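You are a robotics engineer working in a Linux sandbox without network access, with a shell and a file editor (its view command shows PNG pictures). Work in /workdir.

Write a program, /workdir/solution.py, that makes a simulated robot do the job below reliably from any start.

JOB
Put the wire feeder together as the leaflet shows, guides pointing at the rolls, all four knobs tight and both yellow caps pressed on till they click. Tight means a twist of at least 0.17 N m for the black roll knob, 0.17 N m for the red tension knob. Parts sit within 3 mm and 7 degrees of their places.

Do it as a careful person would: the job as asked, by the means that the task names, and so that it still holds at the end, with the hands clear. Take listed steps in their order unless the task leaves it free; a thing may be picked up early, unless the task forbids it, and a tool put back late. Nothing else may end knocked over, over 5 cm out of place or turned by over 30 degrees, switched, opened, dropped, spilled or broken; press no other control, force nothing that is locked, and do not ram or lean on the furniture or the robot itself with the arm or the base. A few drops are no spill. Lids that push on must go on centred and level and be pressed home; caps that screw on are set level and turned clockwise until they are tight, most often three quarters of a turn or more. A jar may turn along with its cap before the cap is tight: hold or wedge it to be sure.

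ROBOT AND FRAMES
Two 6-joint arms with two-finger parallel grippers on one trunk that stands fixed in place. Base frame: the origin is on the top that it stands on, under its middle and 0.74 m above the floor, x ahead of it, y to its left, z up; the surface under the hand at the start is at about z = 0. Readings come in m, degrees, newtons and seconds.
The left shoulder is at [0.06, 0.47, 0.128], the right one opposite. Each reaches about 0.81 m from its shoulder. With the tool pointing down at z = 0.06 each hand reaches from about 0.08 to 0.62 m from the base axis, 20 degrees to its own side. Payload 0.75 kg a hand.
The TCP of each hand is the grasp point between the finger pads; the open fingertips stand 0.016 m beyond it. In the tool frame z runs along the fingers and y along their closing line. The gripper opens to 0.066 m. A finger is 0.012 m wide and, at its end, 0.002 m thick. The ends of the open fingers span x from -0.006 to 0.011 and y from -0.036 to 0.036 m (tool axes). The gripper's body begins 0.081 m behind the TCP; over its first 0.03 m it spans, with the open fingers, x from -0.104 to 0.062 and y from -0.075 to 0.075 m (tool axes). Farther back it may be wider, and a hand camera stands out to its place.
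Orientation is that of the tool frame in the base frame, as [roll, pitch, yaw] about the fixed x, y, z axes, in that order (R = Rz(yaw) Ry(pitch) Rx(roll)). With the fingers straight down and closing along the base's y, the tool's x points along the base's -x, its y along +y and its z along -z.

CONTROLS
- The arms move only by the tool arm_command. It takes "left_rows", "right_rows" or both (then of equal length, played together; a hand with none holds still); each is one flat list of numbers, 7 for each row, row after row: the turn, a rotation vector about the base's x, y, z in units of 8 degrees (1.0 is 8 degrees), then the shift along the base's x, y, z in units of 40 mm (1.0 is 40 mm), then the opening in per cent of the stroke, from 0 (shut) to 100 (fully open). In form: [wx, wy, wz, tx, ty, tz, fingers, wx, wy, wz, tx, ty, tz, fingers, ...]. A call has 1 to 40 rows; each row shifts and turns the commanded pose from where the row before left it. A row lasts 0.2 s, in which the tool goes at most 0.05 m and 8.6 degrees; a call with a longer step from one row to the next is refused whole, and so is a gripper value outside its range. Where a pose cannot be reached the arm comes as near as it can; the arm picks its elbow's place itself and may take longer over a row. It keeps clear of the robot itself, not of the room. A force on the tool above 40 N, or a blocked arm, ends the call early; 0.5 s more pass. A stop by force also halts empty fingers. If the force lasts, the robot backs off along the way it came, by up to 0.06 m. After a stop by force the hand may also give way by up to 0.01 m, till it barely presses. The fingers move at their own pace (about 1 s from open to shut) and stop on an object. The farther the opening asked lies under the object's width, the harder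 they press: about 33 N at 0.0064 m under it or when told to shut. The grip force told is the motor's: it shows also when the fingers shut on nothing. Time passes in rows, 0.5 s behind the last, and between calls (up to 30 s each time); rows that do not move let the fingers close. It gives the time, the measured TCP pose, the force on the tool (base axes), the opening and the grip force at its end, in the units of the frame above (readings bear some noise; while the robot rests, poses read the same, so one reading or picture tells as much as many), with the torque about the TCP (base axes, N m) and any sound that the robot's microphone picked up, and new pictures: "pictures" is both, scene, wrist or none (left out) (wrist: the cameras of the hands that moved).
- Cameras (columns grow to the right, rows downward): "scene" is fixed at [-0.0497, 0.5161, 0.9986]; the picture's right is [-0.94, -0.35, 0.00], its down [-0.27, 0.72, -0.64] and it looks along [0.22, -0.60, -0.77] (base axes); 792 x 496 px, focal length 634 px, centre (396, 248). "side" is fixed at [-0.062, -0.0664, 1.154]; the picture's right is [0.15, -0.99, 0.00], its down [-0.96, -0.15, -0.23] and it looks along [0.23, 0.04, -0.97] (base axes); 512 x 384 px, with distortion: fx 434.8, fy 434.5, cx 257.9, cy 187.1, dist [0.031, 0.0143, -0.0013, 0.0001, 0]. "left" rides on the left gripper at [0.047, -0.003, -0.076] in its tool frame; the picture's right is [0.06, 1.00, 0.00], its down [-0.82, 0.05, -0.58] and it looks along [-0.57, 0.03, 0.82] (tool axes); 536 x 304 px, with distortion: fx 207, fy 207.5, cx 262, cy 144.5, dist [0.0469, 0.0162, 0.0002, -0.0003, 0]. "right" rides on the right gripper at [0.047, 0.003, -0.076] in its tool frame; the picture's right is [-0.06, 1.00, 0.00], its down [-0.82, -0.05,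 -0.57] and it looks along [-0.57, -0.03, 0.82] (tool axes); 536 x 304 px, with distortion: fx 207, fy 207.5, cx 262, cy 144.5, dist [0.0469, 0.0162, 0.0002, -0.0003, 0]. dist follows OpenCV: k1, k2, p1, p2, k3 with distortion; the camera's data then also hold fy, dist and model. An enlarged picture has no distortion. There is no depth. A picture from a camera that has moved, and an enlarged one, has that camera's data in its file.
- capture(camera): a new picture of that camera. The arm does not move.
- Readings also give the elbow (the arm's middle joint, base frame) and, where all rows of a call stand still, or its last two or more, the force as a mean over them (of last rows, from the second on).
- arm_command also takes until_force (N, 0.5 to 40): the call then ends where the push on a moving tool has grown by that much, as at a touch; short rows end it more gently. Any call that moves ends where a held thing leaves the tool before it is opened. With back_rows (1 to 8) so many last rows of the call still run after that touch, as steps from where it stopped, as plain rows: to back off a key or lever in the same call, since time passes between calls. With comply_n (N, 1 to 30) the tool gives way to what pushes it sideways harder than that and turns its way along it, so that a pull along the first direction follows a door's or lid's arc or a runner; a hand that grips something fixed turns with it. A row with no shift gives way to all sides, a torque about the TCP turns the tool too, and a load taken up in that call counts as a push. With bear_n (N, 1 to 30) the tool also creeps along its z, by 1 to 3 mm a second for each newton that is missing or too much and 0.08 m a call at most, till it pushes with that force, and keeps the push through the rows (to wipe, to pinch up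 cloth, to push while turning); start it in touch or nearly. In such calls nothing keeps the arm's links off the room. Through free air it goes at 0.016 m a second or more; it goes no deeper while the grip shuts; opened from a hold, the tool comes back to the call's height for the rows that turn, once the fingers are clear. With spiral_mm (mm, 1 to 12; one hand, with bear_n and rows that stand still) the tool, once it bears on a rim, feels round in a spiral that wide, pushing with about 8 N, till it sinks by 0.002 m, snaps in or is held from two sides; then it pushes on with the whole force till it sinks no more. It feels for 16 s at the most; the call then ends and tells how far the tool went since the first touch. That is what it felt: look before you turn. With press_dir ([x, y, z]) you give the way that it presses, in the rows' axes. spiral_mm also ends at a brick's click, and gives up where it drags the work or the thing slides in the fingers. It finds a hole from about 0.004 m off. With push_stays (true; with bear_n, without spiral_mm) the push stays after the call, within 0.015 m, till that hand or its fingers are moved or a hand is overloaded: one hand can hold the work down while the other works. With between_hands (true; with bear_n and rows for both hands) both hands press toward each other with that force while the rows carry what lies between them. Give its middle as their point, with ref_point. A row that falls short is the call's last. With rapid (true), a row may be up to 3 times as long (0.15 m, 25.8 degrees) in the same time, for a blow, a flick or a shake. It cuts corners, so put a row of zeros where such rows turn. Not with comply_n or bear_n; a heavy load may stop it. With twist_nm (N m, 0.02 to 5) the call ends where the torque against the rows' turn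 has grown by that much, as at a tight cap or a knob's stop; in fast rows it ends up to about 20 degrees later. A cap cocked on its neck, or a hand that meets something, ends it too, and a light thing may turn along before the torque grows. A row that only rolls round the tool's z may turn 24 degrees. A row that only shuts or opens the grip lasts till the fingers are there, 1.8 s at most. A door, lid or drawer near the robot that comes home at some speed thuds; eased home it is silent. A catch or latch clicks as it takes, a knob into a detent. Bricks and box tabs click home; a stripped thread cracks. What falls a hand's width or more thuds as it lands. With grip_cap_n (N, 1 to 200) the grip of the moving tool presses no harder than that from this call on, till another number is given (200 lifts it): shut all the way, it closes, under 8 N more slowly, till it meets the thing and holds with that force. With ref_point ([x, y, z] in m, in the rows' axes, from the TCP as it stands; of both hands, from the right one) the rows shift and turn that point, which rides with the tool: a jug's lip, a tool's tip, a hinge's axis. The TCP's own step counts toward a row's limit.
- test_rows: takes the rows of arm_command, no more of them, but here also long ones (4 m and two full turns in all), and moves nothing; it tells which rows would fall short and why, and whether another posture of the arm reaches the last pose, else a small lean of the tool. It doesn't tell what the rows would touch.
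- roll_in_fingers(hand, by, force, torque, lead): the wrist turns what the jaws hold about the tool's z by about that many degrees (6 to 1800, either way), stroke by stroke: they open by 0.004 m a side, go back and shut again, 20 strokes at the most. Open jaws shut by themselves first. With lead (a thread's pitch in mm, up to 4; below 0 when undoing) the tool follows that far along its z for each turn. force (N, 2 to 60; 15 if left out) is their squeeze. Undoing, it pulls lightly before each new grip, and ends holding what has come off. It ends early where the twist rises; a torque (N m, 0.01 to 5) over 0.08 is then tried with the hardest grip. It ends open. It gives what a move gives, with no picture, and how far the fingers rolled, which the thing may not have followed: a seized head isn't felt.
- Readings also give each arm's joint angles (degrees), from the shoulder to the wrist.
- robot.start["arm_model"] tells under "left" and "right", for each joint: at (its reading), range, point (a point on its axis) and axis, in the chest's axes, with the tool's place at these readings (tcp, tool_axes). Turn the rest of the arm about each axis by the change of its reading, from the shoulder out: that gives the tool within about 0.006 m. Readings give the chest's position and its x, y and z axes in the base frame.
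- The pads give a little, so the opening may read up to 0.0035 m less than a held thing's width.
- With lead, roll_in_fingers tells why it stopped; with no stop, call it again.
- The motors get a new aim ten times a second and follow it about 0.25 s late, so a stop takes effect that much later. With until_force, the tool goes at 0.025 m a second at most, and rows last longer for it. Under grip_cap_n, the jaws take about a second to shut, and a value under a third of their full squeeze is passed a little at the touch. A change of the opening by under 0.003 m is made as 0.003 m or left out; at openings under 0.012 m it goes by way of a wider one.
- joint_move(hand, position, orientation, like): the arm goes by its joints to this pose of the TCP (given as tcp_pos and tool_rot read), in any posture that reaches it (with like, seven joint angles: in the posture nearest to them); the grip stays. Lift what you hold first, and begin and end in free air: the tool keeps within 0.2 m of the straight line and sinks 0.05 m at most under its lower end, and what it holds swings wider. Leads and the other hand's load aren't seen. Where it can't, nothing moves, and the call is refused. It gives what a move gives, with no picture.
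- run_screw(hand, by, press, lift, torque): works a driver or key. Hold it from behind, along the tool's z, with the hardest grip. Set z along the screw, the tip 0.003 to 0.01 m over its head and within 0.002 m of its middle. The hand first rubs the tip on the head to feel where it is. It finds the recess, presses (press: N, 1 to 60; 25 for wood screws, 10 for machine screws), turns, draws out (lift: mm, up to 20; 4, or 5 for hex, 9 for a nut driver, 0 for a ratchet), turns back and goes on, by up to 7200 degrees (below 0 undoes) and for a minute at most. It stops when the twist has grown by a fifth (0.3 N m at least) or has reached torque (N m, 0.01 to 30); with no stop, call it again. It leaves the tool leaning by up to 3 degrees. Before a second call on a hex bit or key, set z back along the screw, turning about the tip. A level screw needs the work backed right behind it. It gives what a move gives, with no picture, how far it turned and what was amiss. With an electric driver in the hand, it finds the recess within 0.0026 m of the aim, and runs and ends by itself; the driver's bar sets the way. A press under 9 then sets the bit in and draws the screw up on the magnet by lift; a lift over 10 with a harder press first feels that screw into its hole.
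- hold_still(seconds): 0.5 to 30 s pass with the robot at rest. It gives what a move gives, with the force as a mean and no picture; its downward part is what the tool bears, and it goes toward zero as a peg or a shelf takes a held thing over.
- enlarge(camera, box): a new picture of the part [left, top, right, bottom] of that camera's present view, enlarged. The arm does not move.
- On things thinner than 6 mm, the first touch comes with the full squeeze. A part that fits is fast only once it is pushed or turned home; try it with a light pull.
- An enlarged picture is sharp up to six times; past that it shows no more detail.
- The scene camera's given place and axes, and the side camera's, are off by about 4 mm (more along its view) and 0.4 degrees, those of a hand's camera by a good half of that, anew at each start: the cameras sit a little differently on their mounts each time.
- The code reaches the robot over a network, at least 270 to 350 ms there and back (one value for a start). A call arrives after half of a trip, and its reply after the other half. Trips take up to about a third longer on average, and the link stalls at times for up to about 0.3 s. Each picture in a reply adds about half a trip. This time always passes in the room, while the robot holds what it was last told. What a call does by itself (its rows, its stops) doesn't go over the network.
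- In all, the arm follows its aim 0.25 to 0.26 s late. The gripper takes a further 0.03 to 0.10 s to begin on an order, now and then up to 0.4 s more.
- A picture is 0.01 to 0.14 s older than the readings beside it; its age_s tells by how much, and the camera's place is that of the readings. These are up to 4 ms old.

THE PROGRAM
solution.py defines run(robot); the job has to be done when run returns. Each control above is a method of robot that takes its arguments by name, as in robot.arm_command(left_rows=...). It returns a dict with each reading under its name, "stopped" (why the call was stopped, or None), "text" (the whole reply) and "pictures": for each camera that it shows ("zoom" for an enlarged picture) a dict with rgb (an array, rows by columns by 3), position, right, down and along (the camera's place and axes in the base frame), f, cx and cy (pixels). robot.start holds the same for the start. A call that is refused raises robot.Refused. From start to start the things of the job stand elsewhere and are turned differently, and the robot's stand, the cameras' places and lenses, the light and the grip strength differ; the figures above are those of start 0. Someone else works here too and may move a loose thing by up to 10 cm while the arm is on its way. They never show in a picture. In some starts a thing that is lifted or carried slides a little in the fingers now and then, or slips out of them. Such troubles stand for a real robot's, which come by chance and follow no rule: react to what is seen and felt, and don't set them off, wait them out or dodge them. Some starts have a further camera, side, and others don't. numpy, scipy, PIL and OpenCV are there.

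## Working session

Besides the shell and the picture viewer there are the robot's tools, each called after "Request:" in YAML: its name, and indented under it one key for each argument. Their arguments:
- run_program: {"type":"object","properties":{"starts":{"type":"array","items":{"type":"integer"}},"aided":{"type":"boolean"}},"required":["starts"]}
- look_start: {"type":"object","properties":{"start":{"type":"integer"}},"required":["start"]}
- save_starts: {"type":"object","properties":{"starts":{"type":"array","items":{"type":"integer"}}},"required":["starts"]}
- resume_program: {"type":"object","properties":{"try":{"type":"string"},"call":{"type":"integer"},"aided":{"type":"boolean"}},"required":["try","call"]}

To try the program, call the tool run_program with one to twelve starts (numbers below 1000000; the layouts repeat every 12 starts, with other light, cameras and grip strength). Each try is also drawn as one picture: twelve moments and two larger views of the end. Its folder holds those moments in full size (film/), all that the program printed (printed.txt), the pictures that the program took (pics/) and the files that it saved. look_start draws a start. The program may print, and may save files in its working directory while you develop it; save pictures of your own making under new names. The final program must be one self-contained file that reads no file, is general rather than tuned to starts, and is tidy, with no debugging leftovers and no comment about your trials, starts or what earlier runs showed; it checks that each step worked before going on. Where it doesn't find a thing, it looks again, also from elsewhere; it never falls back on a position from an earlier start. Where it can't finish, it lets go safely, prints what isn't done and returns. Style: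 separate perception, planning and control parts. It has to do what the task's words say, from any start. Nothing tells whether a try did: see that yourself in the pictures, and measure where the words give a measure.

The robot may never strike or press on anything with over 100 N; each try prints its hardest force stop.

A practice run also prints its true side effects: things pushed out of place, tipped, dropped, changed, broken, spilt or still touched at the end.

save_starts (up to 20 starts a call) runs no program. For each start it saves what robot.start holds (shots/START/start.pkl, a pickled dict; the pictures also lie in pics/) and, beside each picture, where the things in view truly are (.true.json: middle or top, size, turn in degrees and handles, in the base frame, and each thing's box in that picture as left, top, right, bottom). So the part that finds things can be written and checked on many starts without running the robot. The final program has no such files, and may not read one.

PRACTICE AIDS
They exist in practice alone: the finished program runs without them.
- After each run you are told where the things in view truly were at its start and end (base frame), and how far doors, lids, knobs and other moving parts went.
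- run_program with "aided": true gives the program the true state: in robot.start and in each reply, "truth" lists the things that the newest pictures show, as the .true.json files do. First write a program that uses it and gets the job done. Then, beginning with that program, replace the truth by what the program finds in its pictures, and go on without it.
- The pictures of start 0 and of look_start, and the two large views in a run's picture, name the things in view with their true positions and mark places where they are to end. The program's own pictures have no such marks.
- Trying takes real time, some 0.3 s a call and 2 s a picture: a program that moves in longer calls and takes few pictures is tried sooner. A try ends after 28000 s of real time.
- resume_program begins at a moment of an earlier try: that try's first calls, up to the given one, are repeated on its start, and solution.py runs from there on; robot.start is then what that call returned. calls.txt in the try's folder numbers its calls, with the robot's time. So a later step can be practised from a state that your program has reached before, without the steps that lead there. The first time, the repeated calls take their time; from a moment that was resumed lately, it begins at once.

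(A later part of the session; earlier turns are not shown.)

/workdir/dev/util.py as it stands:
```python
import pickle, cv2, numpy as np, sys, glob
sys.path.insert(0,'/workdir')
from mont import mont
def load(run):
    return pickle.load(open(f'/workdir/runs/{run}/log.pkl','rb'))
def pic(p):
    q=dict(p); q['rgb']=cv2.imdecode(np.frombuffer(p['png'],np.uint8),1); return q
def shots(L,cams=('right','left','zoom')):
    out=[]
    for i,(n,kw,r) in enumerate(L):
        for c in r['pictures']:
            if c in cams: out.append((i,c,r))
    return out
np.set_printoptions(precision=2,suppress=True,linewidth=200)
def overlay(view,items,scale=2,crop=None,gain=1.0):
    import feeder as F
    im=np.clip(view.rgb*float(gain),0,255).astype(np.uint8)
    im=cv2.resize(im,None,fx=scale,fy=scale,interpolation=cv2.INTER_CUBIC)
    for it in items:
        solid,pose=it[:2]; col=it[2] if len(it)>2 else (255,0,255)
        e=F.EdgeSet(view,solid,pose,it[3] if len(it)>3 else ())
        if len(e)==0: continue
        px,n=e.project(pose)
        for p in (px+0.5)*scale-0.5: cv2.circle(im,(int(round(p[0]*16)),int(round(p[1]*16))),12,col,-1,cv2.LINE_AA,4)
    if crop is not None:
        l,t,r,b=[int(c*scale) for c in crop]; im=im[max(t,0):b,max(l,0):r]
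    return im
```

```bash
cd /workdir && grep -n -v -E '^(fit|no fit|width|held|down)' runs/034_start159/out.txt | cut -c1-170 | sed -n 1,260p
```

```text
1:  plate [ 267.8 -175.3   35. ] -88.7061168772048
2:   fit 0.9 136 chi2 0.7 [ 0.1  0.  -0.1] [-1.5 -1.2 -1.1]
3:   no fit 0.58 904
4:   fit 0.86 136 chi2 0.2 [0.1 0.  0.1] [ 0.   0.  -0.1]
5:   fit 0.64 798 chi2 3.8 [ 1.3 -3.7  2.2] [-11.8   1.    5.7]
6:   fit 0.86 136 chi2 0.1 [0. 0. 0.] [ 0.   0.  -0.1]
7:   fit 0.64 720 chi2 1.9 [-0.  -0.1 -0. ] [0.2 1.3 0.1]
8:   fit 0.88 136 chi2 0.1 [ 0.1 -0.  -0. ] [-0.  0. -0.]
9:   no fit 0.6 686
10:   fit 0.8 136 chi2 0.3 [ 0.   0.  -0.1] [-0.1  0.  -0. ]
11:   fit 0.61 691 chi2 7.5 [ 0.1 -0.  -0.1] [-0.3  1.2  1.2]
12:   fit 0.58 902 chi2 0.5 [-0.2 -0.1 -0. ] [0.2 0.1 0. ]
13:   fit 0.64 796 chi2 1.4 [ 0. -0.  0.] [0.3 0.5 0.5]
14:   fit 0.64 720 chi2 1.6 [ 0.1 -0.1 -0. ] [-0.1  0.4  0.2]
15:   fit 0.6 686 chi2 1.8 [-0.2  0.   0.1] [-0.4  0.5  0.5]
16:   fit 0.61 690 chi2 3.5 [0.2 0.1 0. ] [-0.1  0.4  0.5]
17:# gauge 0 [0.5, 1.4, 1.6, 1.8, 3.5]
18:   no fit 0.69 548
19:   leaflet [ 619.8 -138.2    0. ] -89.82688752607478 3.730855273771359
20:   leaflet [550.  351.2   0. ] -88.0506260866125 1.2652679751097904
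21:   NEW pressure arm 0.4 1.0 0.96 0.58 [ 249.4 -404.8   11.5] 0
22:   NEW drive roll 0.41 0.96 0.98 0.67 [189.2 100.7   6.8] 0
23:   NEW pressure arm 0.41 1.0 0.95 0.56 [436.7 -86.8  11.5] 0
24:   NEW white guide 0.38 1.0 0.94 0.64 [247.7  54.   14.9] 0
25:   NEW red tension knob 0.42 0.9 0.81 0.7 [ 433.2 -277.4   16. ] 0
26:   NEW yellow cap 0.3 1.0 0.89 0.53 [ 343.7 -327.4    8. ] 0
27:   NEW drive roll 0.43 1.0 0.96 0.72 [97.7 86.8  6.8] 0
28:   NEW red tension knob 0.26 0.95 0.85 0.75 [  89.4 -239.3   16. ] 0
29:   NEW blue guide 0.32 0.74 0.78 0.74 [148.2 -60.6  14.9] 0
30:   NEW brass guide 0.36 1.0 0.78 0.54 [366.8  13.5  14.9] 0
31:   NEW black roll knob 0.41 1.0 0.6 0.69 [325.1  76.9   9. ] 0
32:   again red tension knob 0.4 0.96 0.77 0.69 [0.4 1.5 0. ]
33:   again brass guide 0.31 1.0 0.81 0.5 [-0.4 -2.3  0. ]
34:   NEW yellow cap 0.43 1.0 0.75 0.65 [ 485.5 -290.3    8. ] 0
35:  search ['black roll knob']
36:   no fit 0.0 0
37:   again drive roll 0.29 1.0 0.96 0.79 [-1.3  0.2  0. ]
38:   again white guide 0.26 1.0 0.96 0.69 [-1.5  0.8  0. ]
39:   again drive roll 0.3 1.0 0.95 0.76 [-1.2  1.   0. ]
40:   again blue guide 0.26 1.0 0.81 0.69 [-0.9 -0.1  0. ]
41:  search ['black roll knob']
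42:   no fit 0.0 0
43:   again yellow cap 0.32 1.0 0.87 0.61 [-0.5 -3.5  0. ]
44:  search ['black roll knob']
45:   no fit 0.0 0
46:  search ['black roll knob']
47:   fit 0.63 87 chi2 1.7 [ 0.1 -0.   0. ] [ 0. -1. -0.]
48:   again brass guide 0.27 1.0 0.84 0.35 [-1.6 -0.6  0. ]
49:   again black roll knob 0.3 1.0 0.71 0.74 [-0.4 -2.1  0. ]
50:  search ['black roll knob']
51:   no fit 0.0 0
52:   NEW black roll knob 0.38 0.86 0.79 0.67 [443.6  92.7   9. ] 0
53:===== blue guide (inlet side) call 21
54:   fit 0.66 239 chi2 3.9 [ 0.  -0.1  0. ] [1.  0.4 1.4]
55:   again blue guide 0.14 1.0 0.9 0.68 [ 1.2 -0.6  0. ]
56:   again black roll knob 0.41 1.0 0.67 0.7 [ 2.3 -1.4  0. ]
57:  grasp [146.2 -62.   29. ] lean 0 q [78.2 17.1 97.8 -1.7 66.2 65.9] open 38.0 cost 0.64
58:   t=70.7 miss [ 0.2 -0.3  0.4] [-1.6 -0.7  0.6] F [0.  1.2 2.1]
59:   t=72.9 miss [ 0.1 -0.  -0.1] [1.6 1.6 1. ] F [0.1 0.2 1.6]
60:   width 12.7 33.0
61:   t=76.4 miss [-0.2  0.1 -0.2] [ 0.5  3.  -1.8] F [ 0.8  0.  -3.1]
62:   fit 0.77 68 chi2 0.4 [ 0.  -0.1 -0.1] [0.2 0.2 0.2]
63:   held 0.71 190 [ 0.  -0.4 -0.1] [-0.4 -0.1  1.5]
64:   fit 0.56 386 chi2 9.3 [ 0.2 -0.1 -0.1] [-0.3  1.   0.8]
65:   held 0.39 189 [-0.2  0.6  0.7] [ 0.3  0.1 -0.4]
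66:   t=84.4 miss [-0.2 -0.1 -0.1] [-2.5  1.2 -1.2] F [-1.1 -1.   0.5]
67:   t=86.2 miss [-0.1 -0.1 -0.1] [ 0.2 -0.8  1.6] F [-0.4  0.3  2.4]
68:   t=86.2 off seat [ 0.3 -0.8 12.6] tilt 0.1 F [-0.4  0.3  2.4]
69:   t=88.8 off seat [ 0.3  0.1 -1.4] tilt 0.4 F [-1.1 -0.9 12.1]
70:   t=88.8 off seat [ 0.3  0.1 -1.4] tilt 0.4 F [-1.1 -0.9 12.1]
71:   fit 0.59 393 chi2 3.5 [ 0.  -0.1 -0.1] [-0.1 -0.5  0.4]
72:   held 0.46 191 [ 0.3 -1.2 -0. ] [-0.6 -0.2  0. ]
73:   t=88.8 off seat [ 0.3 -0.7 -1. ] tilt 0.9 F [-1.1 -0.9 12.1]
74:   t=94.3 miss [-0.3  0.2  0.5] [ 1.   1.3 -6.1] F [ 0.5  2.1 -2.1]
75:   fit 0.57 782 chi2 3.4 [0.2 0.2 0.1] [0.1 0.1 0.4]
76:   again pressure arm 0.24 0.81 0.96 0.58 [ 0.8 -1.4  0. ]
77:   seated blue guide (inlet side) | 0.59 180 [-0.1  1.6  0.3] [-0.6 -0.4 -1.5] 1.0 0.94
78:===== white guide (middle) call 39
79:   no fit 0.0 0
80:   again white guide 0.14 1.0 0.96 0.71 [ 1.  -1.5  0. ]
81:  grasp [247.5  54.8  29. ] lean 0 q [70.4 46.8 46.9 -1.8 87.4 -6.5] open 38.0 cost 0.69
82:   t=106.0 miss [-1.   0.3  0.1] [-0.4 -2.2 -9.5] F [ 3.4 11.1 -0.6]
83:   t=107.8 miss [ 0.  -0.2  0. ] [-0.4 -0.6  2.3] F [3.9 8.5 0.4]
84:   t=109.2 miss [ 0.2 -0.1 -0.1] [-1.1  0.2  2.1] F [0.5 2.  0. ]
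85:   width 12.7 33.4
86:   t=112.7 miss [-0.6  0.3  0. ] [ 0.9  2.6 -6.6] F [ 0.6  0.8 -3.4]
87:   no fit 0.0 0
88:   held 0.57 181 [ 0.  -0.1  0.1] [-0.2  0.  -0. ]
89:   no fit 0.43 148
90:   held 0.58 181 [ 0.3 -0.4 -0.2] [-0.1 -0.1  0. ]
91:   t=120.1 miss [ 0.3 -0.2 -0.5] [-1.9  0.9  1.8] F [1.4 0.4 0.9]
92:   t=122.0 miss [-0.1  0.1 -0.1] [-0.9 -0.4  0.1] F [0.5 0.8 1.3]
93:   t=122.0 off seat [-0.9 -0.4 11.1] tilt 0.1 F [0.5 0.8 1.3]
94:   t=124.3 off seat [ 0.1  1.  -0.1] tilt 0.1 F [0.  0.5 9.1]
95:   t=124.3 off seat [ 0.1  1.  -0.1] tilt 0.1 F [0.  0.5 9.1]
96:   fit 0.5 135 chi2 4.9 [-0.  -0.  -0.1] [0.1 0.7 0.8]
97:   held 0.64 182 [-0.1 -0.5 -0. ] [-0.2  0.1 -0. ]
98:   t=124.3 off seat [0.1 0.4 0. ] tilt 0.6 F [0.  0.5 9.1]
99:   t=130.8 miss [-0.8  0.5 -0. ] [-0.9 -3.1 -4.7] F [ 0.   0.6 -3.1]
100:   fit 0.59 390 chi2 1.3 [ 0.1 -0.1  0.1] [-0.1  0.   0.3]
101:   seated white guide (middle) | 0.74 166 [0.6 1.  0.2] [-0.3  0.1  0.2] 1.0 0.93
102:   seated blue guide (inlet side) | 0.63 160 [-0.4 -0.   0.3] [ 0.1 -0.1 -0.4] 1.0 0.87
103:===== brass guide (outlet side) call 58
104:   no fit 0.0 0
105:   again brass guide 0.13 1.0 0.91 0.36 [0.4 0.1 0. ]
106:   again black roll knob 0.2 1.0 0.83 0.66 [-3.6 -0.2  0. ]
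107:  grasp [367.2  14.2  29. ] lean 0 q [57.4 52.3 36.6 -1.8 92.3  3.9] open 38.0 cost 0.65
108:   t=139.0 miss [-0.5  0.1  0.3] [-0.5 -0.9 -3.6] F [3.6 6.4 1.2]
109:   t=141.0 miss [ 0.1 -0.1  0.1] [-0.7  1.5  2.4] F [-0.7 -1.9  1.2]
110:   t=142.4 miss [-0.   0.   0.1] [-1.3  1.  -1.2] F [1.1 2.8 1.6]
111:   width 13.1 32.8
112:   t=146.0 miss [ 0.2 -0.  -0. ] [2.2 1.7 2.3] F [-3.4 -4.9 -3.9]
113:   no fit 0.0 0
114:   held 0.47 183 [-0.2 -1.7  0.1] [-0.9 -0.   2.2]
115:   fit 0.72 120 chi2 2.1 [ 0.   0.1 -0.1] [-0.1  0.5  0.5]
116:   held 0.52 181 [ 0.  -0.3  0.6] [-0.4 -0.2  0.4]
117:   t=155.6 miss [-0.3  0.1  0.4] [-1.6 -0.8  0.5] F [0.5 1.8 0.4]
118:   t=157.5 miss [ 0.2  0.  -0. ] [ 1.6 -0.1 -0.1] F [-0.4  1.2  1.3]
119:   t=157.5 off seat [ 1.6 -0.  10.9] tilt 0.2 F [-0.4  1.2  1.3]
120:   t=159.9 off seat [1.9 0.4 5.8] tilt 0.3 F [1.1 2.4 2.6]
121:   t=161.9 off seat [1.9 0.5 5.8] tilt 0.3 F [-1.5 -0.5  6.3]
122:   t=161.9 off seat [1.9 0.5 5.8] tilt 0.3 F [-1.5 -0.5  6.3]
123:   FEEL 0
124:   t=161.9 off seat [1.9 0.5 5.8] tilt 0.3 F [-1.5 -0.5  6.3]
125:   >> None | stopped in row 2 (right hand): it sank and bears again, or is held from two sides; the commanded pose is now the measured one
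126:   t=173.1 off seat [-0.3 -1.6 -2.5] tilt 0.5 F [1.  1.1 1. ]
127:   fit 0.58 94 chi2 1.1 [0.1 0.1 0.1] [0.2 0.3 0.1]
128:   held 0.5 185 [-0.7 -3.   0.2] [-5.3  0.5  5.1]
129:   t=173.1 off seat [ 0.1 -6.5 -7.8] tilt 3.6 F [1.  1.1 1. ]
130:   t=176.2 miss [-0.4  0.3  0.2] [-0.1  2.1 -1.2] F [ 0.8  0.4 -4. ]
131:   fit 0.7 132 chi2 1.6 [-0.1  0.1 -0.2] [-0.5  0.1  0.2]
132:   held 0.55 184 [-0.1  3.4 -0.3] [ 5.6 -0.2 -2.4]
133:   t=180.4 miss [ 0.  -0.1 -0.3] [ 3.  -1.8 -2.6] F [ 1.2 -0.1  1.5]
134:   t=182.2 miss [ 0.1 -0.1  0.1] [-2.1  0.6  0.9] F [1.  0.6 0.8]
135:   t=183.8 miss [ 0.3 -0.2  0.3] [ 0.4  1.7 -0.3] F [-0.6  0.3 -4.4]
136:   t=185.5 miss [-0.4  0.3 -0.3] [ 0.8 -1.2 -0.4] F [ 0.2 -0.4  1.2]
137:   t=187.3 miss [-0.2  0.2 -0. ] [ 1.   0.3 -0.4] F [0.1 0.2 1.2]
138:   t=187.3 off seat [ 0.9  0.2 10.6] tilt 0.2 F [0.1 0.2 1.2]
139:   t=189.7 off seat [1.2 0.4 5.9] tilt 0.3 F [0.6 0.  2.7]
140:   t=191.8 off seat [1.1 0.4 5.8] tilt 0.2 F [-1.3 -0.9  5.3]
141:   t=191.8 off seat [1.1 0.4 5.8] tilt 0.2 F [-1.3 -0.9  5.3]
142:   FEEL 0
143:   t=191.8 off seat [1.1 0.4 5.8] tilt 0.2 F [-1.3 -0.9  5.3]
144:   >> None | stopped in row 2 (right hand): it sank and bears again, or is held from two sides; the commanded pose is now the measured one
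145:   t=203.4 off seat [ 0.1 -1.7 -1.8] tilt 0.3 F [0.  0.7 1.9]
146:   fit 0.6 95 chi2 1.4 [-0.1  0.1 -0.1] [-0.3  0.1  0.4]
147:   held 0.49 174 [-0.7 -1.3  0.1] [-4.   0.4  4.3]
148:   t=203.4 off seat [ 0.6 -5.3 -6.1] tilt 1.8 F [0.  0.7 1.9]
149:   t=206.4 miss [-0.1 -0.1  0.2] [ 1.7  1.9 -2.9] F [-0.1  1.  -3.3]
150:   fit 0.7 128 chi2 1.0 [-0.   0.1 -0.1] [-0.3  0.3  0.1]
151:   held 0.55 162 [ 0.2 -3.1  0.1] [-3.5  0.1  3.7]
152:   t=210.3 miss [ 0.1 -0.1 -0.2] [-0.7 -0.7  0.3] F [1.2 1.5 0.4]
153:   t=212.1 miss [-0.1  0.7 -0.2] [-0.9 -1.5 -0.3] F [ 0.  -0.2  0.6]
154:   t=212.1 off seat [-1.4 -1.6 10.7] tilt 0.7 F [ 0.  -0.2  0.6]
155:   t=214.5 off seat [-0.2 -1.4 -3.1] tilt 0.4 F [-0.9 -0.4  9.1]
156:   t=214.5 off seat [-0.2 -1.4 -3.1] tilt 0.4 F [-0.9 -0.4  9.1]
157:   fit 0.63 118 chi2 0.7 [-0.   0.1  0.1] [-0.1  0.1  0.3]
158:   held 0.55 151 [-0.5  0.4 -0.1] [ 0.8  0.4 -1.3]
159:   t=214.5 off seat [ 0.3 -0.5 -1.7] tilt 0.2 F [-0.9 -0.4  9.1]
160:   t=221.2 miss [-0.4  0.6  0.1] [-0.2 -0.6 -3.6] F [ 0.4  0.  -3.4]
161:   fit 0.69 166 chi2 1.3 [-0.1  0.1 -0.2] [-0.4  0.2  0.4]
162:   again pressure arm 0.26 1.0 0.95 0.54 [-2.3 -0.6  0. ]
163:   again red tension knob 0.25 0.82 0.9 0.61 [-1.2 -4.   0. ]
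164:   seated brass guide (outlet side) | 0.39 187 [ 2.1 -0.6 -2.4] [ 0.5 -2.   9.8] 1.0 0.59
165:  INSPECT brass guide (outlet side)
166:   fit 0.58 154 chi2 1.6 [0.  0.1 0.1] [0.2 0.5 0.2]
167:   again yellow cap 0.23 1.0 0.86 0.54 [-2.5 -1.4  0. ]
168:   seated brass guide (outlet side) | 0.2 183 [0.8 1.1 5.9] [-0.7 -0.5  1. ] 1.0 0.56
169:   fit 0.58 368 chi2 2.7 [ 0.2 -0.1  0. ] [0.1 0.5 0.4]
170:   seated brass guide (outlet side) | 0.35 147 [ 1.8  4.3 -6.2] [ 0.7 -1.  -4.4] 1.0 0.64
171:   fit 0.61 452 chi2 5.1 [ 0.1 -0.1 -0.1] [-0.1  0.8  0.6]
172:   seated brass guide (outlet side) | 0.62 153 [12.4 -3.8  2.7] [-0.4 -0.9 -4.9] 1.0 0.73
173:  UNSEAT brass guide (outlet side) (np.float64(0.7331071936835846), 0.6249818421606455)
174:   seated white guide (middle) | 0.75 104 [ 1.5 -0.1 -0.5] [-0.   0.5  0.5] 0.63 0.83
175:===== brass guide (outlet side) call 106
176:   fit 0.57 418 chi2 3.5 [ 0.1 -0.3  0. ] [-0.7  0.   0.3]
177:   again brass guide 0.15 1.0 0.88 0.42 [ 0.3 -3.4  0. ]
178:  grasp [ 269.8 -274.    55.9] lean 0 q [ 43.4  -6.8 123.6  -1.8  64.4 -47.1] open 23.0 cost 6.73
179:   t=247.7 miss [-0.1  0.1  0.5] [-1.3  1.2 -0.2] F [0.1 1.1 3.3]
180:   t=249.9 miss [-0.  -0.  -0.7] [ 0.4 -0.7 -1. ] F [0.5 0.7 2.6]
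181:   width 12.9 32.8
182:   >> None | stopped in row 5 (right hand): the held thing left the tool; the commanded pose is now the measured one
183:brass guide (outlet side): the part has slipped out of the fingers
184:  SETBACK at call 113
185:   t=257.9 miss [0.1 0.2 0.4] [ 0.6  0.1 -1.1] F [ 0.6  0.7 -3.3]
186:   fit 0.6 786 chi2 1.1 [ 0.1 -0.1 -0. ] [-0.1  0.2 -0.1]
187:   again red tension knob 0.27 1.0 0.87 0.6 [0.6 1.8 0. ]
188:   NEW brass guide 0.18 1.0 0.67 0.47 [ 269.4 -259.8   50. ] 0
189:===== brass guide (outlet side) call 117
190:  INSPECT brass guide (outlet side)
191:   fit 0.62 445 chi2 1.0 [ 0.1 -0.  -0. ] [0.1 0.4 0.1]
192:   fit 0.58 350 chi2 2.9 [ 0.2 -0.1  0.1] [0.1 0.6 0.3]
193:   fit 0.61 149 chi2 1.8 [-0.1  0.  -0. ] [-0.2  0.4  0.5]
194:  UNSEAT brass guide (outlet side) None
195:   fit 0.7 113 chi2 1.5 [-0.1  0.1 -0.2] [-0.5  0.2  0.4]
196:   again brass guide 0.14 1.0 0.76 0.45 [-0.8  0.5  0. ]
197:   fit 0.63 495 chi2 1.4 [-0.1 -0.  -0. ] [-0.2  0.4  0.4]
198:   again brass guide 0.13 1.0 0.22 0.51 [1.2 3.  0. ]
199:   FORGET brass guide [ 268.6 -259.3   50. ]
200:  GONE
201:  search ['brass guide']
202:   fit 0.61 394 chi2 1.4 [-0.2 -0.   0.2] [ 0.5  0.3 -0.1]
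203:  search ['brass guide']
204:   fit 0.57 466 chi2 0.3 [0.  0.  0.1] [-0.1  0.2  0.3]
205:  search ['brass guide']
206:   fit 0.61 394 chi2 1.0 [-0.  -0.1  0. ] [-0.1 -0.4 -0.4]
207:  search ['brass guide']
208:   fit 0.61 772 chi2 1.4 [ 0.1 -0.2 -0.1] [ 0.2 -0.   0.5]
209:  search ['brass guide']
210:   fit 0.65 279 chi2 0.4 [-0.1 -0.1 -0.1] [-0.3  0.3 -0.1]
211:  search ['brass guide']
212:   fit 0.64 424 chi2 0.7 [ 0.1  0.  -0.1] [0.2 0.4 0.4]
213:  search ['brass guide']
214:   fit 0.6 724 chi2 3.3 [ 0.2 -0.1 -0.1] [0.2 0.2 0.7]
215:  search ['brass guide']
216:   fit 0.58 352 chi2 1.6 [-0.2  0.2 -0.1] [-0.4  0.4  0.6]
217:  search ['brass guide']
218:   fit 0.5 263 chi2 0.8 [ 0.1  0.2 -0.2] [-0.1 -0.  -0. ]
219:  search ['brass guide']
220:   fit 0.53 771 chi2 4.2 [-0.1 -0.1  0.3] [-0.2  0.2  0.2]
221:  search ['brass guide']
222:   no fit 0.0 0
223:  search ['brass guide']
224:   fit 0.61 475 chi2 3.1 [-0.1  0.2 -0.2] [-0.3  0.7  0. ]
225:  search ['brass guide']
226:   fit 0.63 63 chi2 0.2 [-0.1  0.  -0. ] [0.  0.1 0.2]
227:  search ['brass guide']
228:   no fit 0.0 0
229:  search ['brass guide']
230:   no fit 0.0 0
231:  search ['brass guide']
232:   fit 0.75 160 chi2 0.2 [ 0. -0.  0.] [-0.3 -0.3  0.2]
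233:  search ['brass guide']
234:   fit 0.68 43 chi2 2.7 [-0.1  0.  -0.1] [0.3 1.6 0.5]
235:   again yellow cap 0.27 1.0 0.7 0.52 [-2.3  0.2  0. ]
236:  search ['brass guide']
237:   fit 0.63 644 chi2 2.9 [ 0.3  0.  -0. ] [0.2 0.5 0.7]
238:  search ['brass guide']
239:   fit 0.62 330 chi2 1.5 [ 0.1  0.  -0. ] [0.2 0.4 0.8]
240:  search ['brass guide']
241:   fit 0.61 105 chi2 7.0 [0.1 0.1 0.2] [ 1.7 -0.7 -0.5]
242:  search ['brass guide']
243:   fit 0.61 283 chi2 1.3 [-0.  -0.1 -0.1] [-0.8  0.6  0.3]
244:   again drive roll 0.28 1.0 0.95 0.78 [-0.9 -1.6  0. ]
245:  search ['brass guide']
246:   fit 0.52 258 chi2 1.1 [ 0.2  0.  -0.1] [-0.4 -0.   0.1]
247:  search ['brass guide']
248:   fit 0.6 308 chi2 1.6 [-0.1 -0.1 -0. ] [-0.7  0.1  0.2]
249:   again pressure arm 0.31 1.0 0.97 0.55 [-2.5  0.5  0. ]
250:  search ['brass guide']
251:   fit 0.48 237 chi2 0.6 [ 0.  -0.   0.1] [0.4 0.2 0.2]
252:  search ['brass guide']
253:   fit 0.61 313 chi2 0.7 [ 0.  -0.  -0.1] [-0.1  0.   0.5]
254:  search ['brass guide']
255:   fit 0.54 76 chi2 11.1 [-0.2 -0.   0.1] [0.  1.6 1.4]
256:  search ['brass guide']
257:   fit 0.61 777 chi2 2.3 [ 0.1 -0.2 -0. ] [ 0.2 -0.2  0.7]
258:  search ['brass guide']
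259:   fit 0.57 542 chi2 2.4 [ 0.  -0.1 -0. ] [ 0.6 -0.1  0.7]
260:  search ['brass guide']
```

```bash
cd /workdir && ls runs/034_start159; cat runs/034_start159/printed.txt | tail -30; grep -n -E '^(=====|brass|Giving|Not done|The feeder)|UNSEAT|HELP|seated brass' runs/034_start159/out.txt | cut -c1-170 | sed -n 1,120p; cat dev/s6.py; cat dev/rd.py
```

```text
calls.txt
film
film.png
log.pkl
out.txt
pics
printed.txt
solution.py
views.pkl
real time 2818 cpu 494 calls 1127
53:===== blue guide (inlet side) call 21
78:===== white guide (middle) call 39
103:===== brass guide (outlet side) call 58
164:   seated brass guide (outlet side) | 0.39 187 [ 2.1 -0.6 -2.4] [ 0.5 -2.   9.8] 1.0 0.59
168:   seated brass guide (outlet side) | 0.2 183 [0.8 1.1 5.9] [-0.7 -0.5  1. ] 1.0 0.56
170:   seated brass guide (outlet side) | 0.35 147 [ 1.8  4.3 -6.2] [ 0.7 -1.  -4.4] 1.0 0.64
172:   seated brass guide (outlet side) | 0.62 153 [12.4 -3.8  2.7] [-0.4 -0.9 -4.9] 1.0 0.73
173:  UNSEAT brass guide (outlet side) (np.float64(0.7331071936835846), 0.6249818421606455)
175:===== brass guide (outlet side) call 106
183:brass guide (outlet side): the part has slipped out of the fingers
189:===== brass guide (outlet side) call 117
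194:  UNSEAT brass guide (outlet side) None
264:  HELP None call 189
378:brass guide (outlet side): the part does not stay where it was seen
408:brass guide (outlet side): the part does not stay where it was seen
434:brass guide (outlet side): the part does not stay where it was seen
499:brass guide (outlet side): no such part was found where the hand can take it
501:brass guide (outlet side): brass guide (outlet side) went wrong too often
504:===== brass guide (outlet side) call 364
565:  HELP None call 424
688:brass guide (outlet side): no such part was found where the hand can take it
714:brass guide (outlet side): the fingers did not get down beside the part
732:brass guide (outlet side): the fingers did not get down beside the part
767:brass guide (outlet side): the part does not stay where it was seen
769:brass guide (outlet side): brass guide (outlet side) went wrong too often
772:===== brass guide (outlet side) call 567
804:   seated brass guide (outlet side) | 0.58 145 [-1.1  1.1  0.2] [-0.3  0.4 -3.2] 1.0 0.82
806:===== drive roll (inlet side) call 593
835:===== drive roll (outlet side) call 616
860:   seated brass guide (outlet side) | 0.57 145 [-0.2  0.4 -1.4] [ 0.3 -0.8 -1.5] 1.0 0.71
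861:===== black roll knob (inlet side) call 635
909:===== black roll knob (inlet side) call 695
941:===== black roll knob (outlet side) call 744
1028:===== pressure arm (inlet side) call 851
1040:===== pressure arm (inlet side) call 862
1078:===== pressure arm (outlet side) call 889
1104:   seated brass guide (outlet side) | 0.58 121 [-0.5  0.8 -0.2] [-0.9  1.  -2.6] 0.82 0.62
1106:===== yellow cap (inlet side) call 908
1136:===== yellow cap (outlet side) call 929
1160:   seated brass guide (outlet side) | 0.57 154 [ 1.  -2.  -1.2] [-0.4 -0.2 -2.8] 0.86 0.52
1162:===== red tension knob (inlet side) call 947
1227:===== red tension knob (outlet side) call 1033
1287:   seated brass guide (outlet side) | 0.66 128 [-0.5 -1.1 -0.7] [-1.   1.  -5.3] 0.89 0.65
1288:===== last check call 1114
1303:   seated brass guide (outlet side) | 0.53 188 [-1.7 -1.4 -0.4] [-0.   0.4 -3.6] 1.0 0.76
1308:The feeder is assembled.
from util import *
L=load(sys.argv[1]); ks=[int(a) for a in sys.argv[2:]]
mont([pic(list(L[k][2]['pictures'].values())[0])['rgb'] for k in ks],'/workdir/tmp/m.png',2 if len(ks)<5 else 3,1.0,[str(k) for k in ks])
"""rd.py RUN a b [name]: readings"""
from util import *
L=load(sys.argv[1]); np.set_printoptions(precision=1)
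for i in range(int(sys.argv[2]),min(len(L),int(sys.argv[3]))):
    n,kw,r=L[i]
    if 'refused' in r: print(i,r['refused']); continue
    s='left' if 'left_rows' in kw or kw.get('camera')=='left' else 'right'
    if n=='capture':
        if len(sys.argv)>4: print(i,'pic',[(t['centre'],t['yaw'],t['tilt']) for t in r.get('truth',[]) if sys.argv[4] in t['name']])
    else: print(i,len(kw[s+'_rows'])//7,np.array(r[s+'_tcp_pos'])*1e3,np.delete(r[s+'_joint angles'],2),r[s+'_ft_force'],r[s+'_grip_width'],(r['stopped'] or '')[:70],r.get('heard') or '')
```

```bash
cd /workdir/dev && python3 rd.py 034_start159 58 125 brass | cut -c1-200; sed -n 1,156p ../src/20_shapes.py
```

```text
58 pic [([0.369, 0.003, 0.015], -121.0, 0), ([0.31, 0.49, 0.016], -90.0, 0)]
59 9 [374.    7.2  65.4] [57.3 53.  36.3 -1.8 92.   3.8] [-5.4, -9.2, -1.3] 0.0384  
60 pic [([0.369, 0.003, 0.015], -121.0, 0)]
61 4 [371.7   6.1  46.7] [57.5 52.9 40.  -2.  88.8  1.2] [3.6, 6.4, 1.2] 0.0384  
62 6 [371.5   8.5  30.7] [57.6 53.2 42.4 -1.8 85.4  1.4] [-0.7, -1.9, 1.2] 0.0384  
63 3 [370.9   8.   27.1] [57.6 53.2 43.1 -1.8 84.9  1.4] [1.1, 2.8, 1.6] 0.0384  
64 2 [371.    7.9  27. ] [57.6 53.2 43.1 -1.8 84.9  1.4] [0.0, 0.3, 2.3] 0.0131  
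65 5 [373.2   9.6  71.3] [57.4 53.5 34.2 -1.6 93.4  1.3] [-3.4, -4.9, -3.9] 0.0131  
66 pic [([0.369, 0.006, 0.059], -121.0, 0)]
67 26 [ 274.  -265.7  106.9] [ 44.7  -5.  119.8  -1.6  68.  137.5] [0.1, 1.5, 1.4] 0.0131  
68 pic [([0.271, -0.259, 0.094], 90.0, 2), ([0.31, 0.49, 0.016], -90.0, 0)]
69 5 [ 271.1 -267.9   80.4] [ 43.8  -4.8 125.2  -0.1  59.8 134.4] [0.5, 1.8, 0.4] 0.0131  
70 5 [ 274.1 -267.1   67.7] [ 43.3  -3.2 126.2   0.3  56.8 134.1] [-0.4, 1.2, 1.3] 0.0131  
71 8 [ 274.3 -266.7   62.6] [ 43.3  -2.7 126.8   0.3  55.5 134. ] [1.1, 2.4, 2.6] 0.0131  
72 6 [ 274.3 -266.6   62.6] [ 43.3  -2.7 126.8   0.3  55.5 134. ] [-1.5, -0.5, 6.3] 0.0131  
73 2 [ 272.1 -268.2   54.4] [ 43.8  -1.8 127.7  -0.3  54.3 135.5] [0.4, 1.9, 3.4] 0.0131 stopped in row 2 (right hand): it sank and bears again, or is held fro 
74 2 [ 272.2 -268.2   54.4] [ 43.8  -1.8 127.7  -0.3  54.3 135.5] [1.0, 1.1, 1.0] 0.0131  
75 pic [([0.27, -0.261, 0.042], 90.0, 0), ([0.31, 0.49, 0.016], -90.0, 0)]
76 7 [ 272.5 -262.1  108.9] [ 42.5  -7.4 121.9   3.1  64.4 131.9] [0.8, 0.4, -4.0] 0.0131  
77 3 [ 271.8 -265.9  104.4] [ 41.9  -7.6 123.2   3.3  63.3 131.6] [2.7, 3.6, -1.3] 0.0131  
78 pic [([0.269, -0.258, 0.089], 91.0, 4), ([0.31, 0.49, 0.016], -90.0, 0)]
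79 5 [ 275.8 -269.2   80.1] [ 42.8  -4.1 124.5   0.3  60.2 133.9] [1.2, -0.1, 1.5] 0.0131  
80 5 [ 270.7 -266.7   71.6] [ 43.8  -3.6 125.7   0.3  58.3 134.5] [1.0, 0.6, 0.8] 0.0131  
81 4 [ 273.4 -265.9  102.4] [ 43.5  -6.2 122.    0.4  64.6 134.1] [-0.6, 0.3, -4.4] 0.0131  
82 4 [ 273.7 -268.7   82.3] [ 43.1  -4.1 124.1   0.3  61.2 134.2] [0.2, -0.4, 1.2] 0.0131  
83 5 [ 273.8 -267.    70.3] [ 43.4  -2.8 125.2   0.3  58.6 134.2] [0.1, 0.2, 1.2] 0.0131  
84 8 [ 274.  -266.7   65.6] [ 43.4  -2.3 125.6   0.3  57.6 134.2] [0.6, 0.0, 2.7] 0.0131  
85 6 [ 273.9 -266.7   65.5] [ 43.4  -2.3 125.6   0.3  57.6 134.1] [-1.3, -0.9, 5.3] 0.0131  
86 2 [ 272.9 -268.6   57.9] [ 43.4  -1.7 126.7   0.   56.  134.2] [0.8, 1.1, 3.7] 0.0131 stopped in row 2 (right hand): it sank and bears again, or is held fro 
87 2 [ 272.8 -268.7   57.9] [ 43.3  -1.7 126.7   0.2  56.  133.8] [0.0, 0.7, 1.9] 0.0131  
88 pic [([0.27, -0.262, 0.042], 91.0, 1), ([0.31, 0.49, 0.016], -90.0, 0)]
89 7 [ 274.6 -262.8  109.1] [ 43.   -6.3 120.7   1.7  66.  133.1] [-0.1, 1.0, -3.3] 0.0131  
90 3 [ 272.9 -264.5  107.1] [ 42.9  -6.6 121.4   1.8  65.4 133.1] [3.9, 2.7, -1.5] 0.0131  
91 pic [([0.27, -0.257, 0.091], 91.0, 3), ([0.31, 0.49, 0.016], -90.0, 0)]
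92 4 [ 271.5 -264.2   91.1] [ 41.4  -6.6 125.    4.7  59.9 130. ] [1.2, 1.5, 0.4] 0.0131  
93 5 [ 271.1 -264.9   78.5] [ 41.1  -5.  125.9   5.3  58.1 129.3] [0.0, -0.2, 0.6] 0.0131  
94 8 [ 272.  -264.5   64.6] [ 41.1  -3.4 127.3   5.3  55.  129.1] [-0.9, -0.4, 9.1] 0.0131  
95 pic [([0.27, -0.256, 0.05], 90.0, 6), ([0.31, 0.49, 0.016], -90.0, 0)]
96 2 [ 272.1 -264.4   64.6] [ 41.1  -3.4 127.3   5.4  54.9 129. ] [-0.3, 1.1, 5.8] 0.0131  
97 1 [ 272.3 -264.6   64.7] [ 41.1  -3.4 127.3   5.3  54.9 129. ] [1.6, -0.1, 0.6] 0.0241  
98 7 [ 272.4 -265.4  116.1] [ 41.1  -8.  121.2   4.6  66.3 130.5] [0.4, 0.0, -3.4] 0.0241  
99 1 [ 272.8 -265.5  116.7] [ 41.1  -8.  121.1   4.5  66.5 130.5] [0.4, 0.8, -1.4] 0.0657  
100 pic [([0.27, -0.265, 0.046], 91.0, 25), ([0.31, 0.49, 0.016], -90.0, 0)]
101 8 [ 271.5 -266.2  110.1] [ 44.7  -6.4 120.6  -1.1  67.4  92.7] [-3.1, -3.0, -1.4] 0.0657  
102 pic [([0.27, -0.265, 0.046], 91.0, 25), ([0.31, 0.49, 0.016], -90.0, 0)]
103 14 [ 271.9 -264.7  112.6] [ 44.4  -6.3 120.   -0.5  68.    2.4] [-2.3, -2.0, -1.6] 0.0657  
104 pic [([0.27, -0.265, 0.046], 91.0, 25), ([0.31, 0.49, 0.016], -90.0, 0)]
105 14 [ 272.9 -266.5  112.7] [ 44.2  -6.3 119.9  -0.9  68.3 -87.5] [0.1, 0.1, -0.3] 0.0657  
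106 pic [([0.27, -0.265, 0.046], 91.0, 25), ([0.31, 0.49, 0.016], -90.0, 0)]
107 12 [ 274.  -277.1   97.6] [ 43.5  -6.3 123.2  -2.3  64.9 -46.8] [0.5, 0.5, 2.8] 0.0234  
108 pic [([0.27, -0.265, 0.046], 91.0, 25), ([0.31, 0.49, 0.016], -90.0, 0)]
109 5 [ 271.4 -278.8   77.7] [ 43.3  -5.2 126.2  -1.8  60.3 -44.9] [0.1, 1.1, 3.3] 0.0234  
110 7 [ 272.8 -280.6   54.9] [ 42.8  -2.6 128.5  -1.9  55.2 -44.2] [0.5, 0.7, 2.6] 0.0234  
111 2 [ 272.7 -280.8   54.6] [ 42.8  -2.6 128.6  -1.9  55.1 -44.2] [1.5, 1.0, 6.0] 0.0129  
112 5 [ 275.4 -281.4   97.2] [ 42.4  -7.1 124.1  -1.9  63.9 -44.6] [0.8, 0.2, 0.8] 0.0 stopped in row 5 (right hand): the held thing left the tool; the comma 
113 2 [ 275.4 -281.4   97.2] [ 42.4  -7.1 124.1  -1.9  63.8 -44.6] [0.1, 0.2, 0.5] 0.0  
114 1 [ 275.3 -281.4   97.2] [ 42.5  -7.1 124.1  -2.   63.8 -44.5] [1.1, 1.0, 0.2] 0.0101  
115 6 [ 276.1 -281.8  146.2] [ 42.2 -10.7 117.8  -1.7  73.9 -45.2] [0.6, 0.7, -3.3] 0.0101  
116 1 [ 276.6 -281.4  147.5] [ 42.4 -10.7 117.5  -2.   74.1 -44.5] [0.4, 0.6, -3.3] 0.0659  
117 pic [([0.27, -0.261, 0.042], 90.0, 0), ([0.31, 0.49, 0.016], -90.0, 0)]
118 8 [ 272.4 -265.1  109.4] [ 45.   -6.1 120.4  -1.6  67.3 -86.6] [0.2, -0.7, 1.0] 0.0659  
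119 pic [([0.27, -0.261, 0.042], 90.0, 0), ([0.31, 0.49, 0.016], -90.0, 0)]
120 14 [ 270.4 -266.3  108.9] [ 45.8  -6.1 120.5  -2.8  67.8   4.9] [-0.1, -0.7, -1.7] 0.0659  
121 pic [([0.27, -0.261, 0.042], 90.0, 0), ([0.31, 0.49, 0.016], -90.0, 0)]
122 14 [ 273.6 -265.3  116.2] [ 46.1  -6.3 119.3  -3.6  69.   95.2] [-1.8, -2.1, -0.4] 0.0659  
123 pic [([0.27, -0.261, 0.042], 90.0, 0), ([0.31, 0.49, 0.016], -90.0, 0)]
124 8 [ 273.7 -269.4  106.5] [ 44.5  -6.2 121.2  -2.2  66.7 137.1] [3.2, 2.8, 1.1] 0.038  
# =============================================================================
# The feeder and its parts (millimetres)
# =============================================================================
# The plate's frame lies on its top face, in the middle pocket: x runs along the wire (blue to
# brass), y toward the motor. A part's frame lies under its middle; a guide points along its x.

PLATE_HEIGHT = 35 * MM
POCKETS = [(-94, 0), (0, 0), (94, 0)]
SHAFTS = [(-45, -20), (45, -20)]
PINS = [(-19, 46.1), (19, 46.1)]
STUDS = [(-71, 46.1), (71, 46.1)]


def plate_shape():
    shape = Solid(3.0).box((-118, -55, -8), (118, 70, 0)).box((-115.5, -52.5, -35), (115.5, 67.5, -8))
    shape.box((-26, 70, -35), (26, 122, 17), edges=False).turned((0, 96, -8), X, [(26, 25), (110, 25)], edges=False)
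    shape.box((-141, -13, -35), (141, 13, -29), edges=False)
    shape.spacing = 2 * MM
    for x, y in POCKETS:
        shape.square_mark((x, y, 0), 23, 15)
    for x, y in SHAFTS:
        shape.turned((x, y, 0), Z, [(0, 14.9), (5.6, 14.9)]).turned((x, y, 0), Z, [(19.2, 2.8), (30.2, 2.8)])
        shape.box((x - 5.7, y - 5.7, 5.6), (x + 5.7, y + 5.7, 19.2))
    for x, y in PINS:
        shape.turned((x, y, 0), Z, [(0, 3.9), (25.9, 3.9)])
    for x, y in STUDS:
        shape.turned((x, y, 0), Z, [(0, 3.7), (32.7, 3.7)])
    return shape


def roll_shape():
    shape = Solid(1.5).turned((0, 0, 0), Z, [(0.3, 19.9), (13.3, 19.9), (14, 19.4)], soft=(1,))
    shape.spacing = 0.8 * MM
    return shape.square_mark((0, 0, 14), 12.5, 12.5).square_mark((0, 0, 0.3), 12.5, 12.5, -Z)


def lever_shape():
    shape = Solid(2.0).box((-37, -12, 0), (37, 12, 18)).box((-11, -42, 0), (11, -12, 3), edges=False)
    shape.turned((0, -31.1, 0), Z, [(5, 15.1), (18.5, 15.1), (19.3, 14.5)], soft=(1,)).round_mark((0, -31.1, 19.3), 11.1)
    shape.turned((0, -31.1, 0), Z, [(19.3, 5.5), (23, 4.5)], edges=False)
    shape.spacing = 1 * MM
    for x in (-26, 26):
        shape.round_mark((x, 0, 18), 4.65).round_mark((x, 0, 0), 4.65, -Z)
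    return shape


def knob_shape(radius, height, chamfer, bore):
    shape = Solid(1.2).turned((0, 0, 0), Z, [(0, radius), (height - chamfer, radius), (height, radius - chamfer)])
    shape.spacing = 0.6 * MM
    return shape.round_mark((0, 0, 0), bore, -Z)


def grip(point, width, degrees=90):
    """A pinch: where the pads' middle lies on the part, their closing line, and the width between them."""
    return np.array(point) * MM, turn(Z * degrees * DEG) @ X, width * MM


@dataclass(eq=False)
class Kind:
    """A sort of part. `period` is the turn after which it looks the same (0: it is round).
    Its `grips` are firm enough to fit it by; the `spare_grips` only serve to move it.
    A `reversible` one is the same either way up."""
    name: str
    colour: str
    shape: Solid
    period: float
    grips: list
    spare_grips: tuple = ()
    reversible: bool = False

    @cached_property
    def spins(self):
        """The turns about its own axis that leave it as it is."""
        return [upright((0, 0, 0), angle) for angle in np.arange(0, 359 * DEG, self.period or 15 * DEG)]

    @cached_property
    def rests(self):
        """The poses in which it can lie on a level top, with its middle over the origin; upright comes first."""
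        faces, middle, downs = ConvexHull(self.shape.points).equations, self.shape.middle, []
        for face in faces[np.argsort(faces[:, 2])]:
            under_middle = middle - face[:3] * (face[:3] @ middle + face[3])
            margin = 1.5 * MM * (Z - face[2] * face[:3])
            stable = all((faces @ np.r_[under_middle + side * margin, 1]).max() < 1e-9 for side in (-1, 1))
            known = any(spin[:3, :3] @ down @ face[:3] > 0.93 for down in downs + [Z] * self.reversible for spin in self.spins)
            if stable and not known:
                downs.append(face[:3])
        poses = [frame(rotation=turn_onto(unit(down + 1e-9 * Y), -Z)) @ frame(-middle) for down in downs]
        return [shifted(pose, -carry(pose, self.shape.points)[:, 2].min() * Z) for pose in poses]

    @cached_property
    def spun_rests(self):
        return np.array([rest @ spin for rest in self.rests for spin in self.spins])


@dataclass(eq=False)
class Step:
    """One part to fit. All heights count up from its seat: it first meets the plate at `entry`
    (with the point `leading` of its underside) and slides down freely as far as `rest`."""
    kind: Kind
    place: tuple
    yaw: float
    entry: float
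    rest: float = 0.0
    fastening: str = ''
    leading: tuple = (0, 0)

    @property
    def seat(self):
        return upright(np.array(self.place) * MM, self.yaw)

    def holds_down(self, other):
        return bool(self.fastening) and other is not self and np.hypot(*np.subtract(self.place, other.place)[:2]) < 30

    def __str__(self):
        return f'{self.kind.name} ({("inlet side", "middle", "outlet side")[int(np.sign(self.place[0])) + 1]})'


def guide(name, colour, tail):
    shape = Solid(1.2).box((-10.9, -6.9, 0), (10.9, 6.9, 29.9)).turned((0, 0, 21), X, NOSE, soft=(1,))
    shape.turned((0, 0, 21), -X, tail, soft=range(1, len(tail) - 1))
    front, back = NOSE[-1][0], tail[-1][0]
    spare_grips = (grip((-12, 0, 26), 13), grip((12, 0, 26), 13), grip((18.5, 0, 24), 11), grip(((front - back) / 2, 0, 21), front + back, 0))
    if tail is NOSE:
        return Kind(name, colour, shape, 180 * DEG, [grip((0, 0, 21), 14)], spare_grips[1:])
    return Kind(name, colour, shape, 360 * DEG, [grip((0, 0, 21), 14)], (*spare_grips, grip((3 - back, 0, 24), 2 * tail[-1][1])))


NOSE = [(10.9, 4.95), (17.2, 4.95), (28.1, 1.7)]
PLATE = plate_shape()
PLATE_TOP = np.array([(-118, -55, 35), (118, -55, 35), (118, 70, 35), (-118, 70, 35)]) * MM
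MOTOR_TOP = np.array([(x, y, 46) for x in range(-20, 105, 8) for y in (84, 96, 108)]) * MM

BLUE_GUIDE = guide('blue guide', 'blue', [(10.9, 4), (20.2, 6.9)])
WHITE_GUIDE = guide('white guide', 'white', NOSE)
BRASS_GUIDE = guide('brass guide', 'brass', [(10.9, 5.5), (23, 5.5)])
ROLL = Kind('drive roll', 'steel', roll_shape(), 90 * DEG, [grip((0, 0, 11.5), 40, degrees) for degrees in (90, 75, 105)],
            tuple(grip((0, 0, 11.5), 40, degrees) for degrees in (30, 45, 60)), reversible=True)
ROLL_KNOB = Kind('black roll knob', 'black', knob_shape(12.7, 18, 1.6, 3.4), 0, [grip((0, 0, 11.5), 25)])
LEVER = Kind('pressure arm', 'steel', lever_shape(), 360 * DEG, [grip((x, 0, 10.5), 24) for x in (-28, 28)])
CAP = Kind('yellow cap', 'yellow', knob_shape(8, 16, 1.3, 4.3), 0, [grip((0, 0, 12.5), 16)], (grip((0, 0, 5), 16),))
TENSION_KNOB = Kind('red tension knob', 'red', knob_shape(12.7, 32, 1.6, 4.3), 0, [grip((0, 0, 18), 25)])

LEAFLET_STEPS = [
    Step(BLUE_GUIDE, (*POCKETS[0], -8), 0, 8 * MM),
    Step(WHITE_GUIDE, (*POCKETS[1], -8), 0, 8 * MM),
    Step(BRASS_GUIDE, (*POCKETS[2], -8), np.pi, 8 * MM),
    *(Step(ROLL, (*shaft, 6), 0, 13.5 * MM) for shaft in SHAFTS),
    *(Step(ROLL_KNOB, (*shaft, 20), 0, 10.5 * MM, 6 * MM, 'thread') for shaft in SHAFTS),
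    *(Step(LEVER, (45 * side, 46.1, 0), 0, 33 * MM, leading=(26 * side, 0)) for side in (-1, 1)),
    *(Step(CAP, (*pin, 18), 0, 8 * MM, 3 * MM, 'snap') for pin in PINS),
    *(Step(TENSION_KNOB, (*stud, 18), 0, 15 * MM, 8 * MM, 'thread') for stud in STUDS),
]

LEAFLET_FACE = np.array([(-209, 0, 2), (209, 0, 2), (209, 151, 263), (-209, 151, 263)]) * MM
LEAFLET = Solid().block([(x, y, z) for x in (-222, 222) for y, z in ((-3, 0), (150, 267), (198, 0), (162, 267))], edges=False)
TABLE_GRID = np.array([(x, y, 0) for x in np.arange(-0.06, 0.66, 0.015) for y in np.arange(-0.58, 0.30, 0.015)])
```

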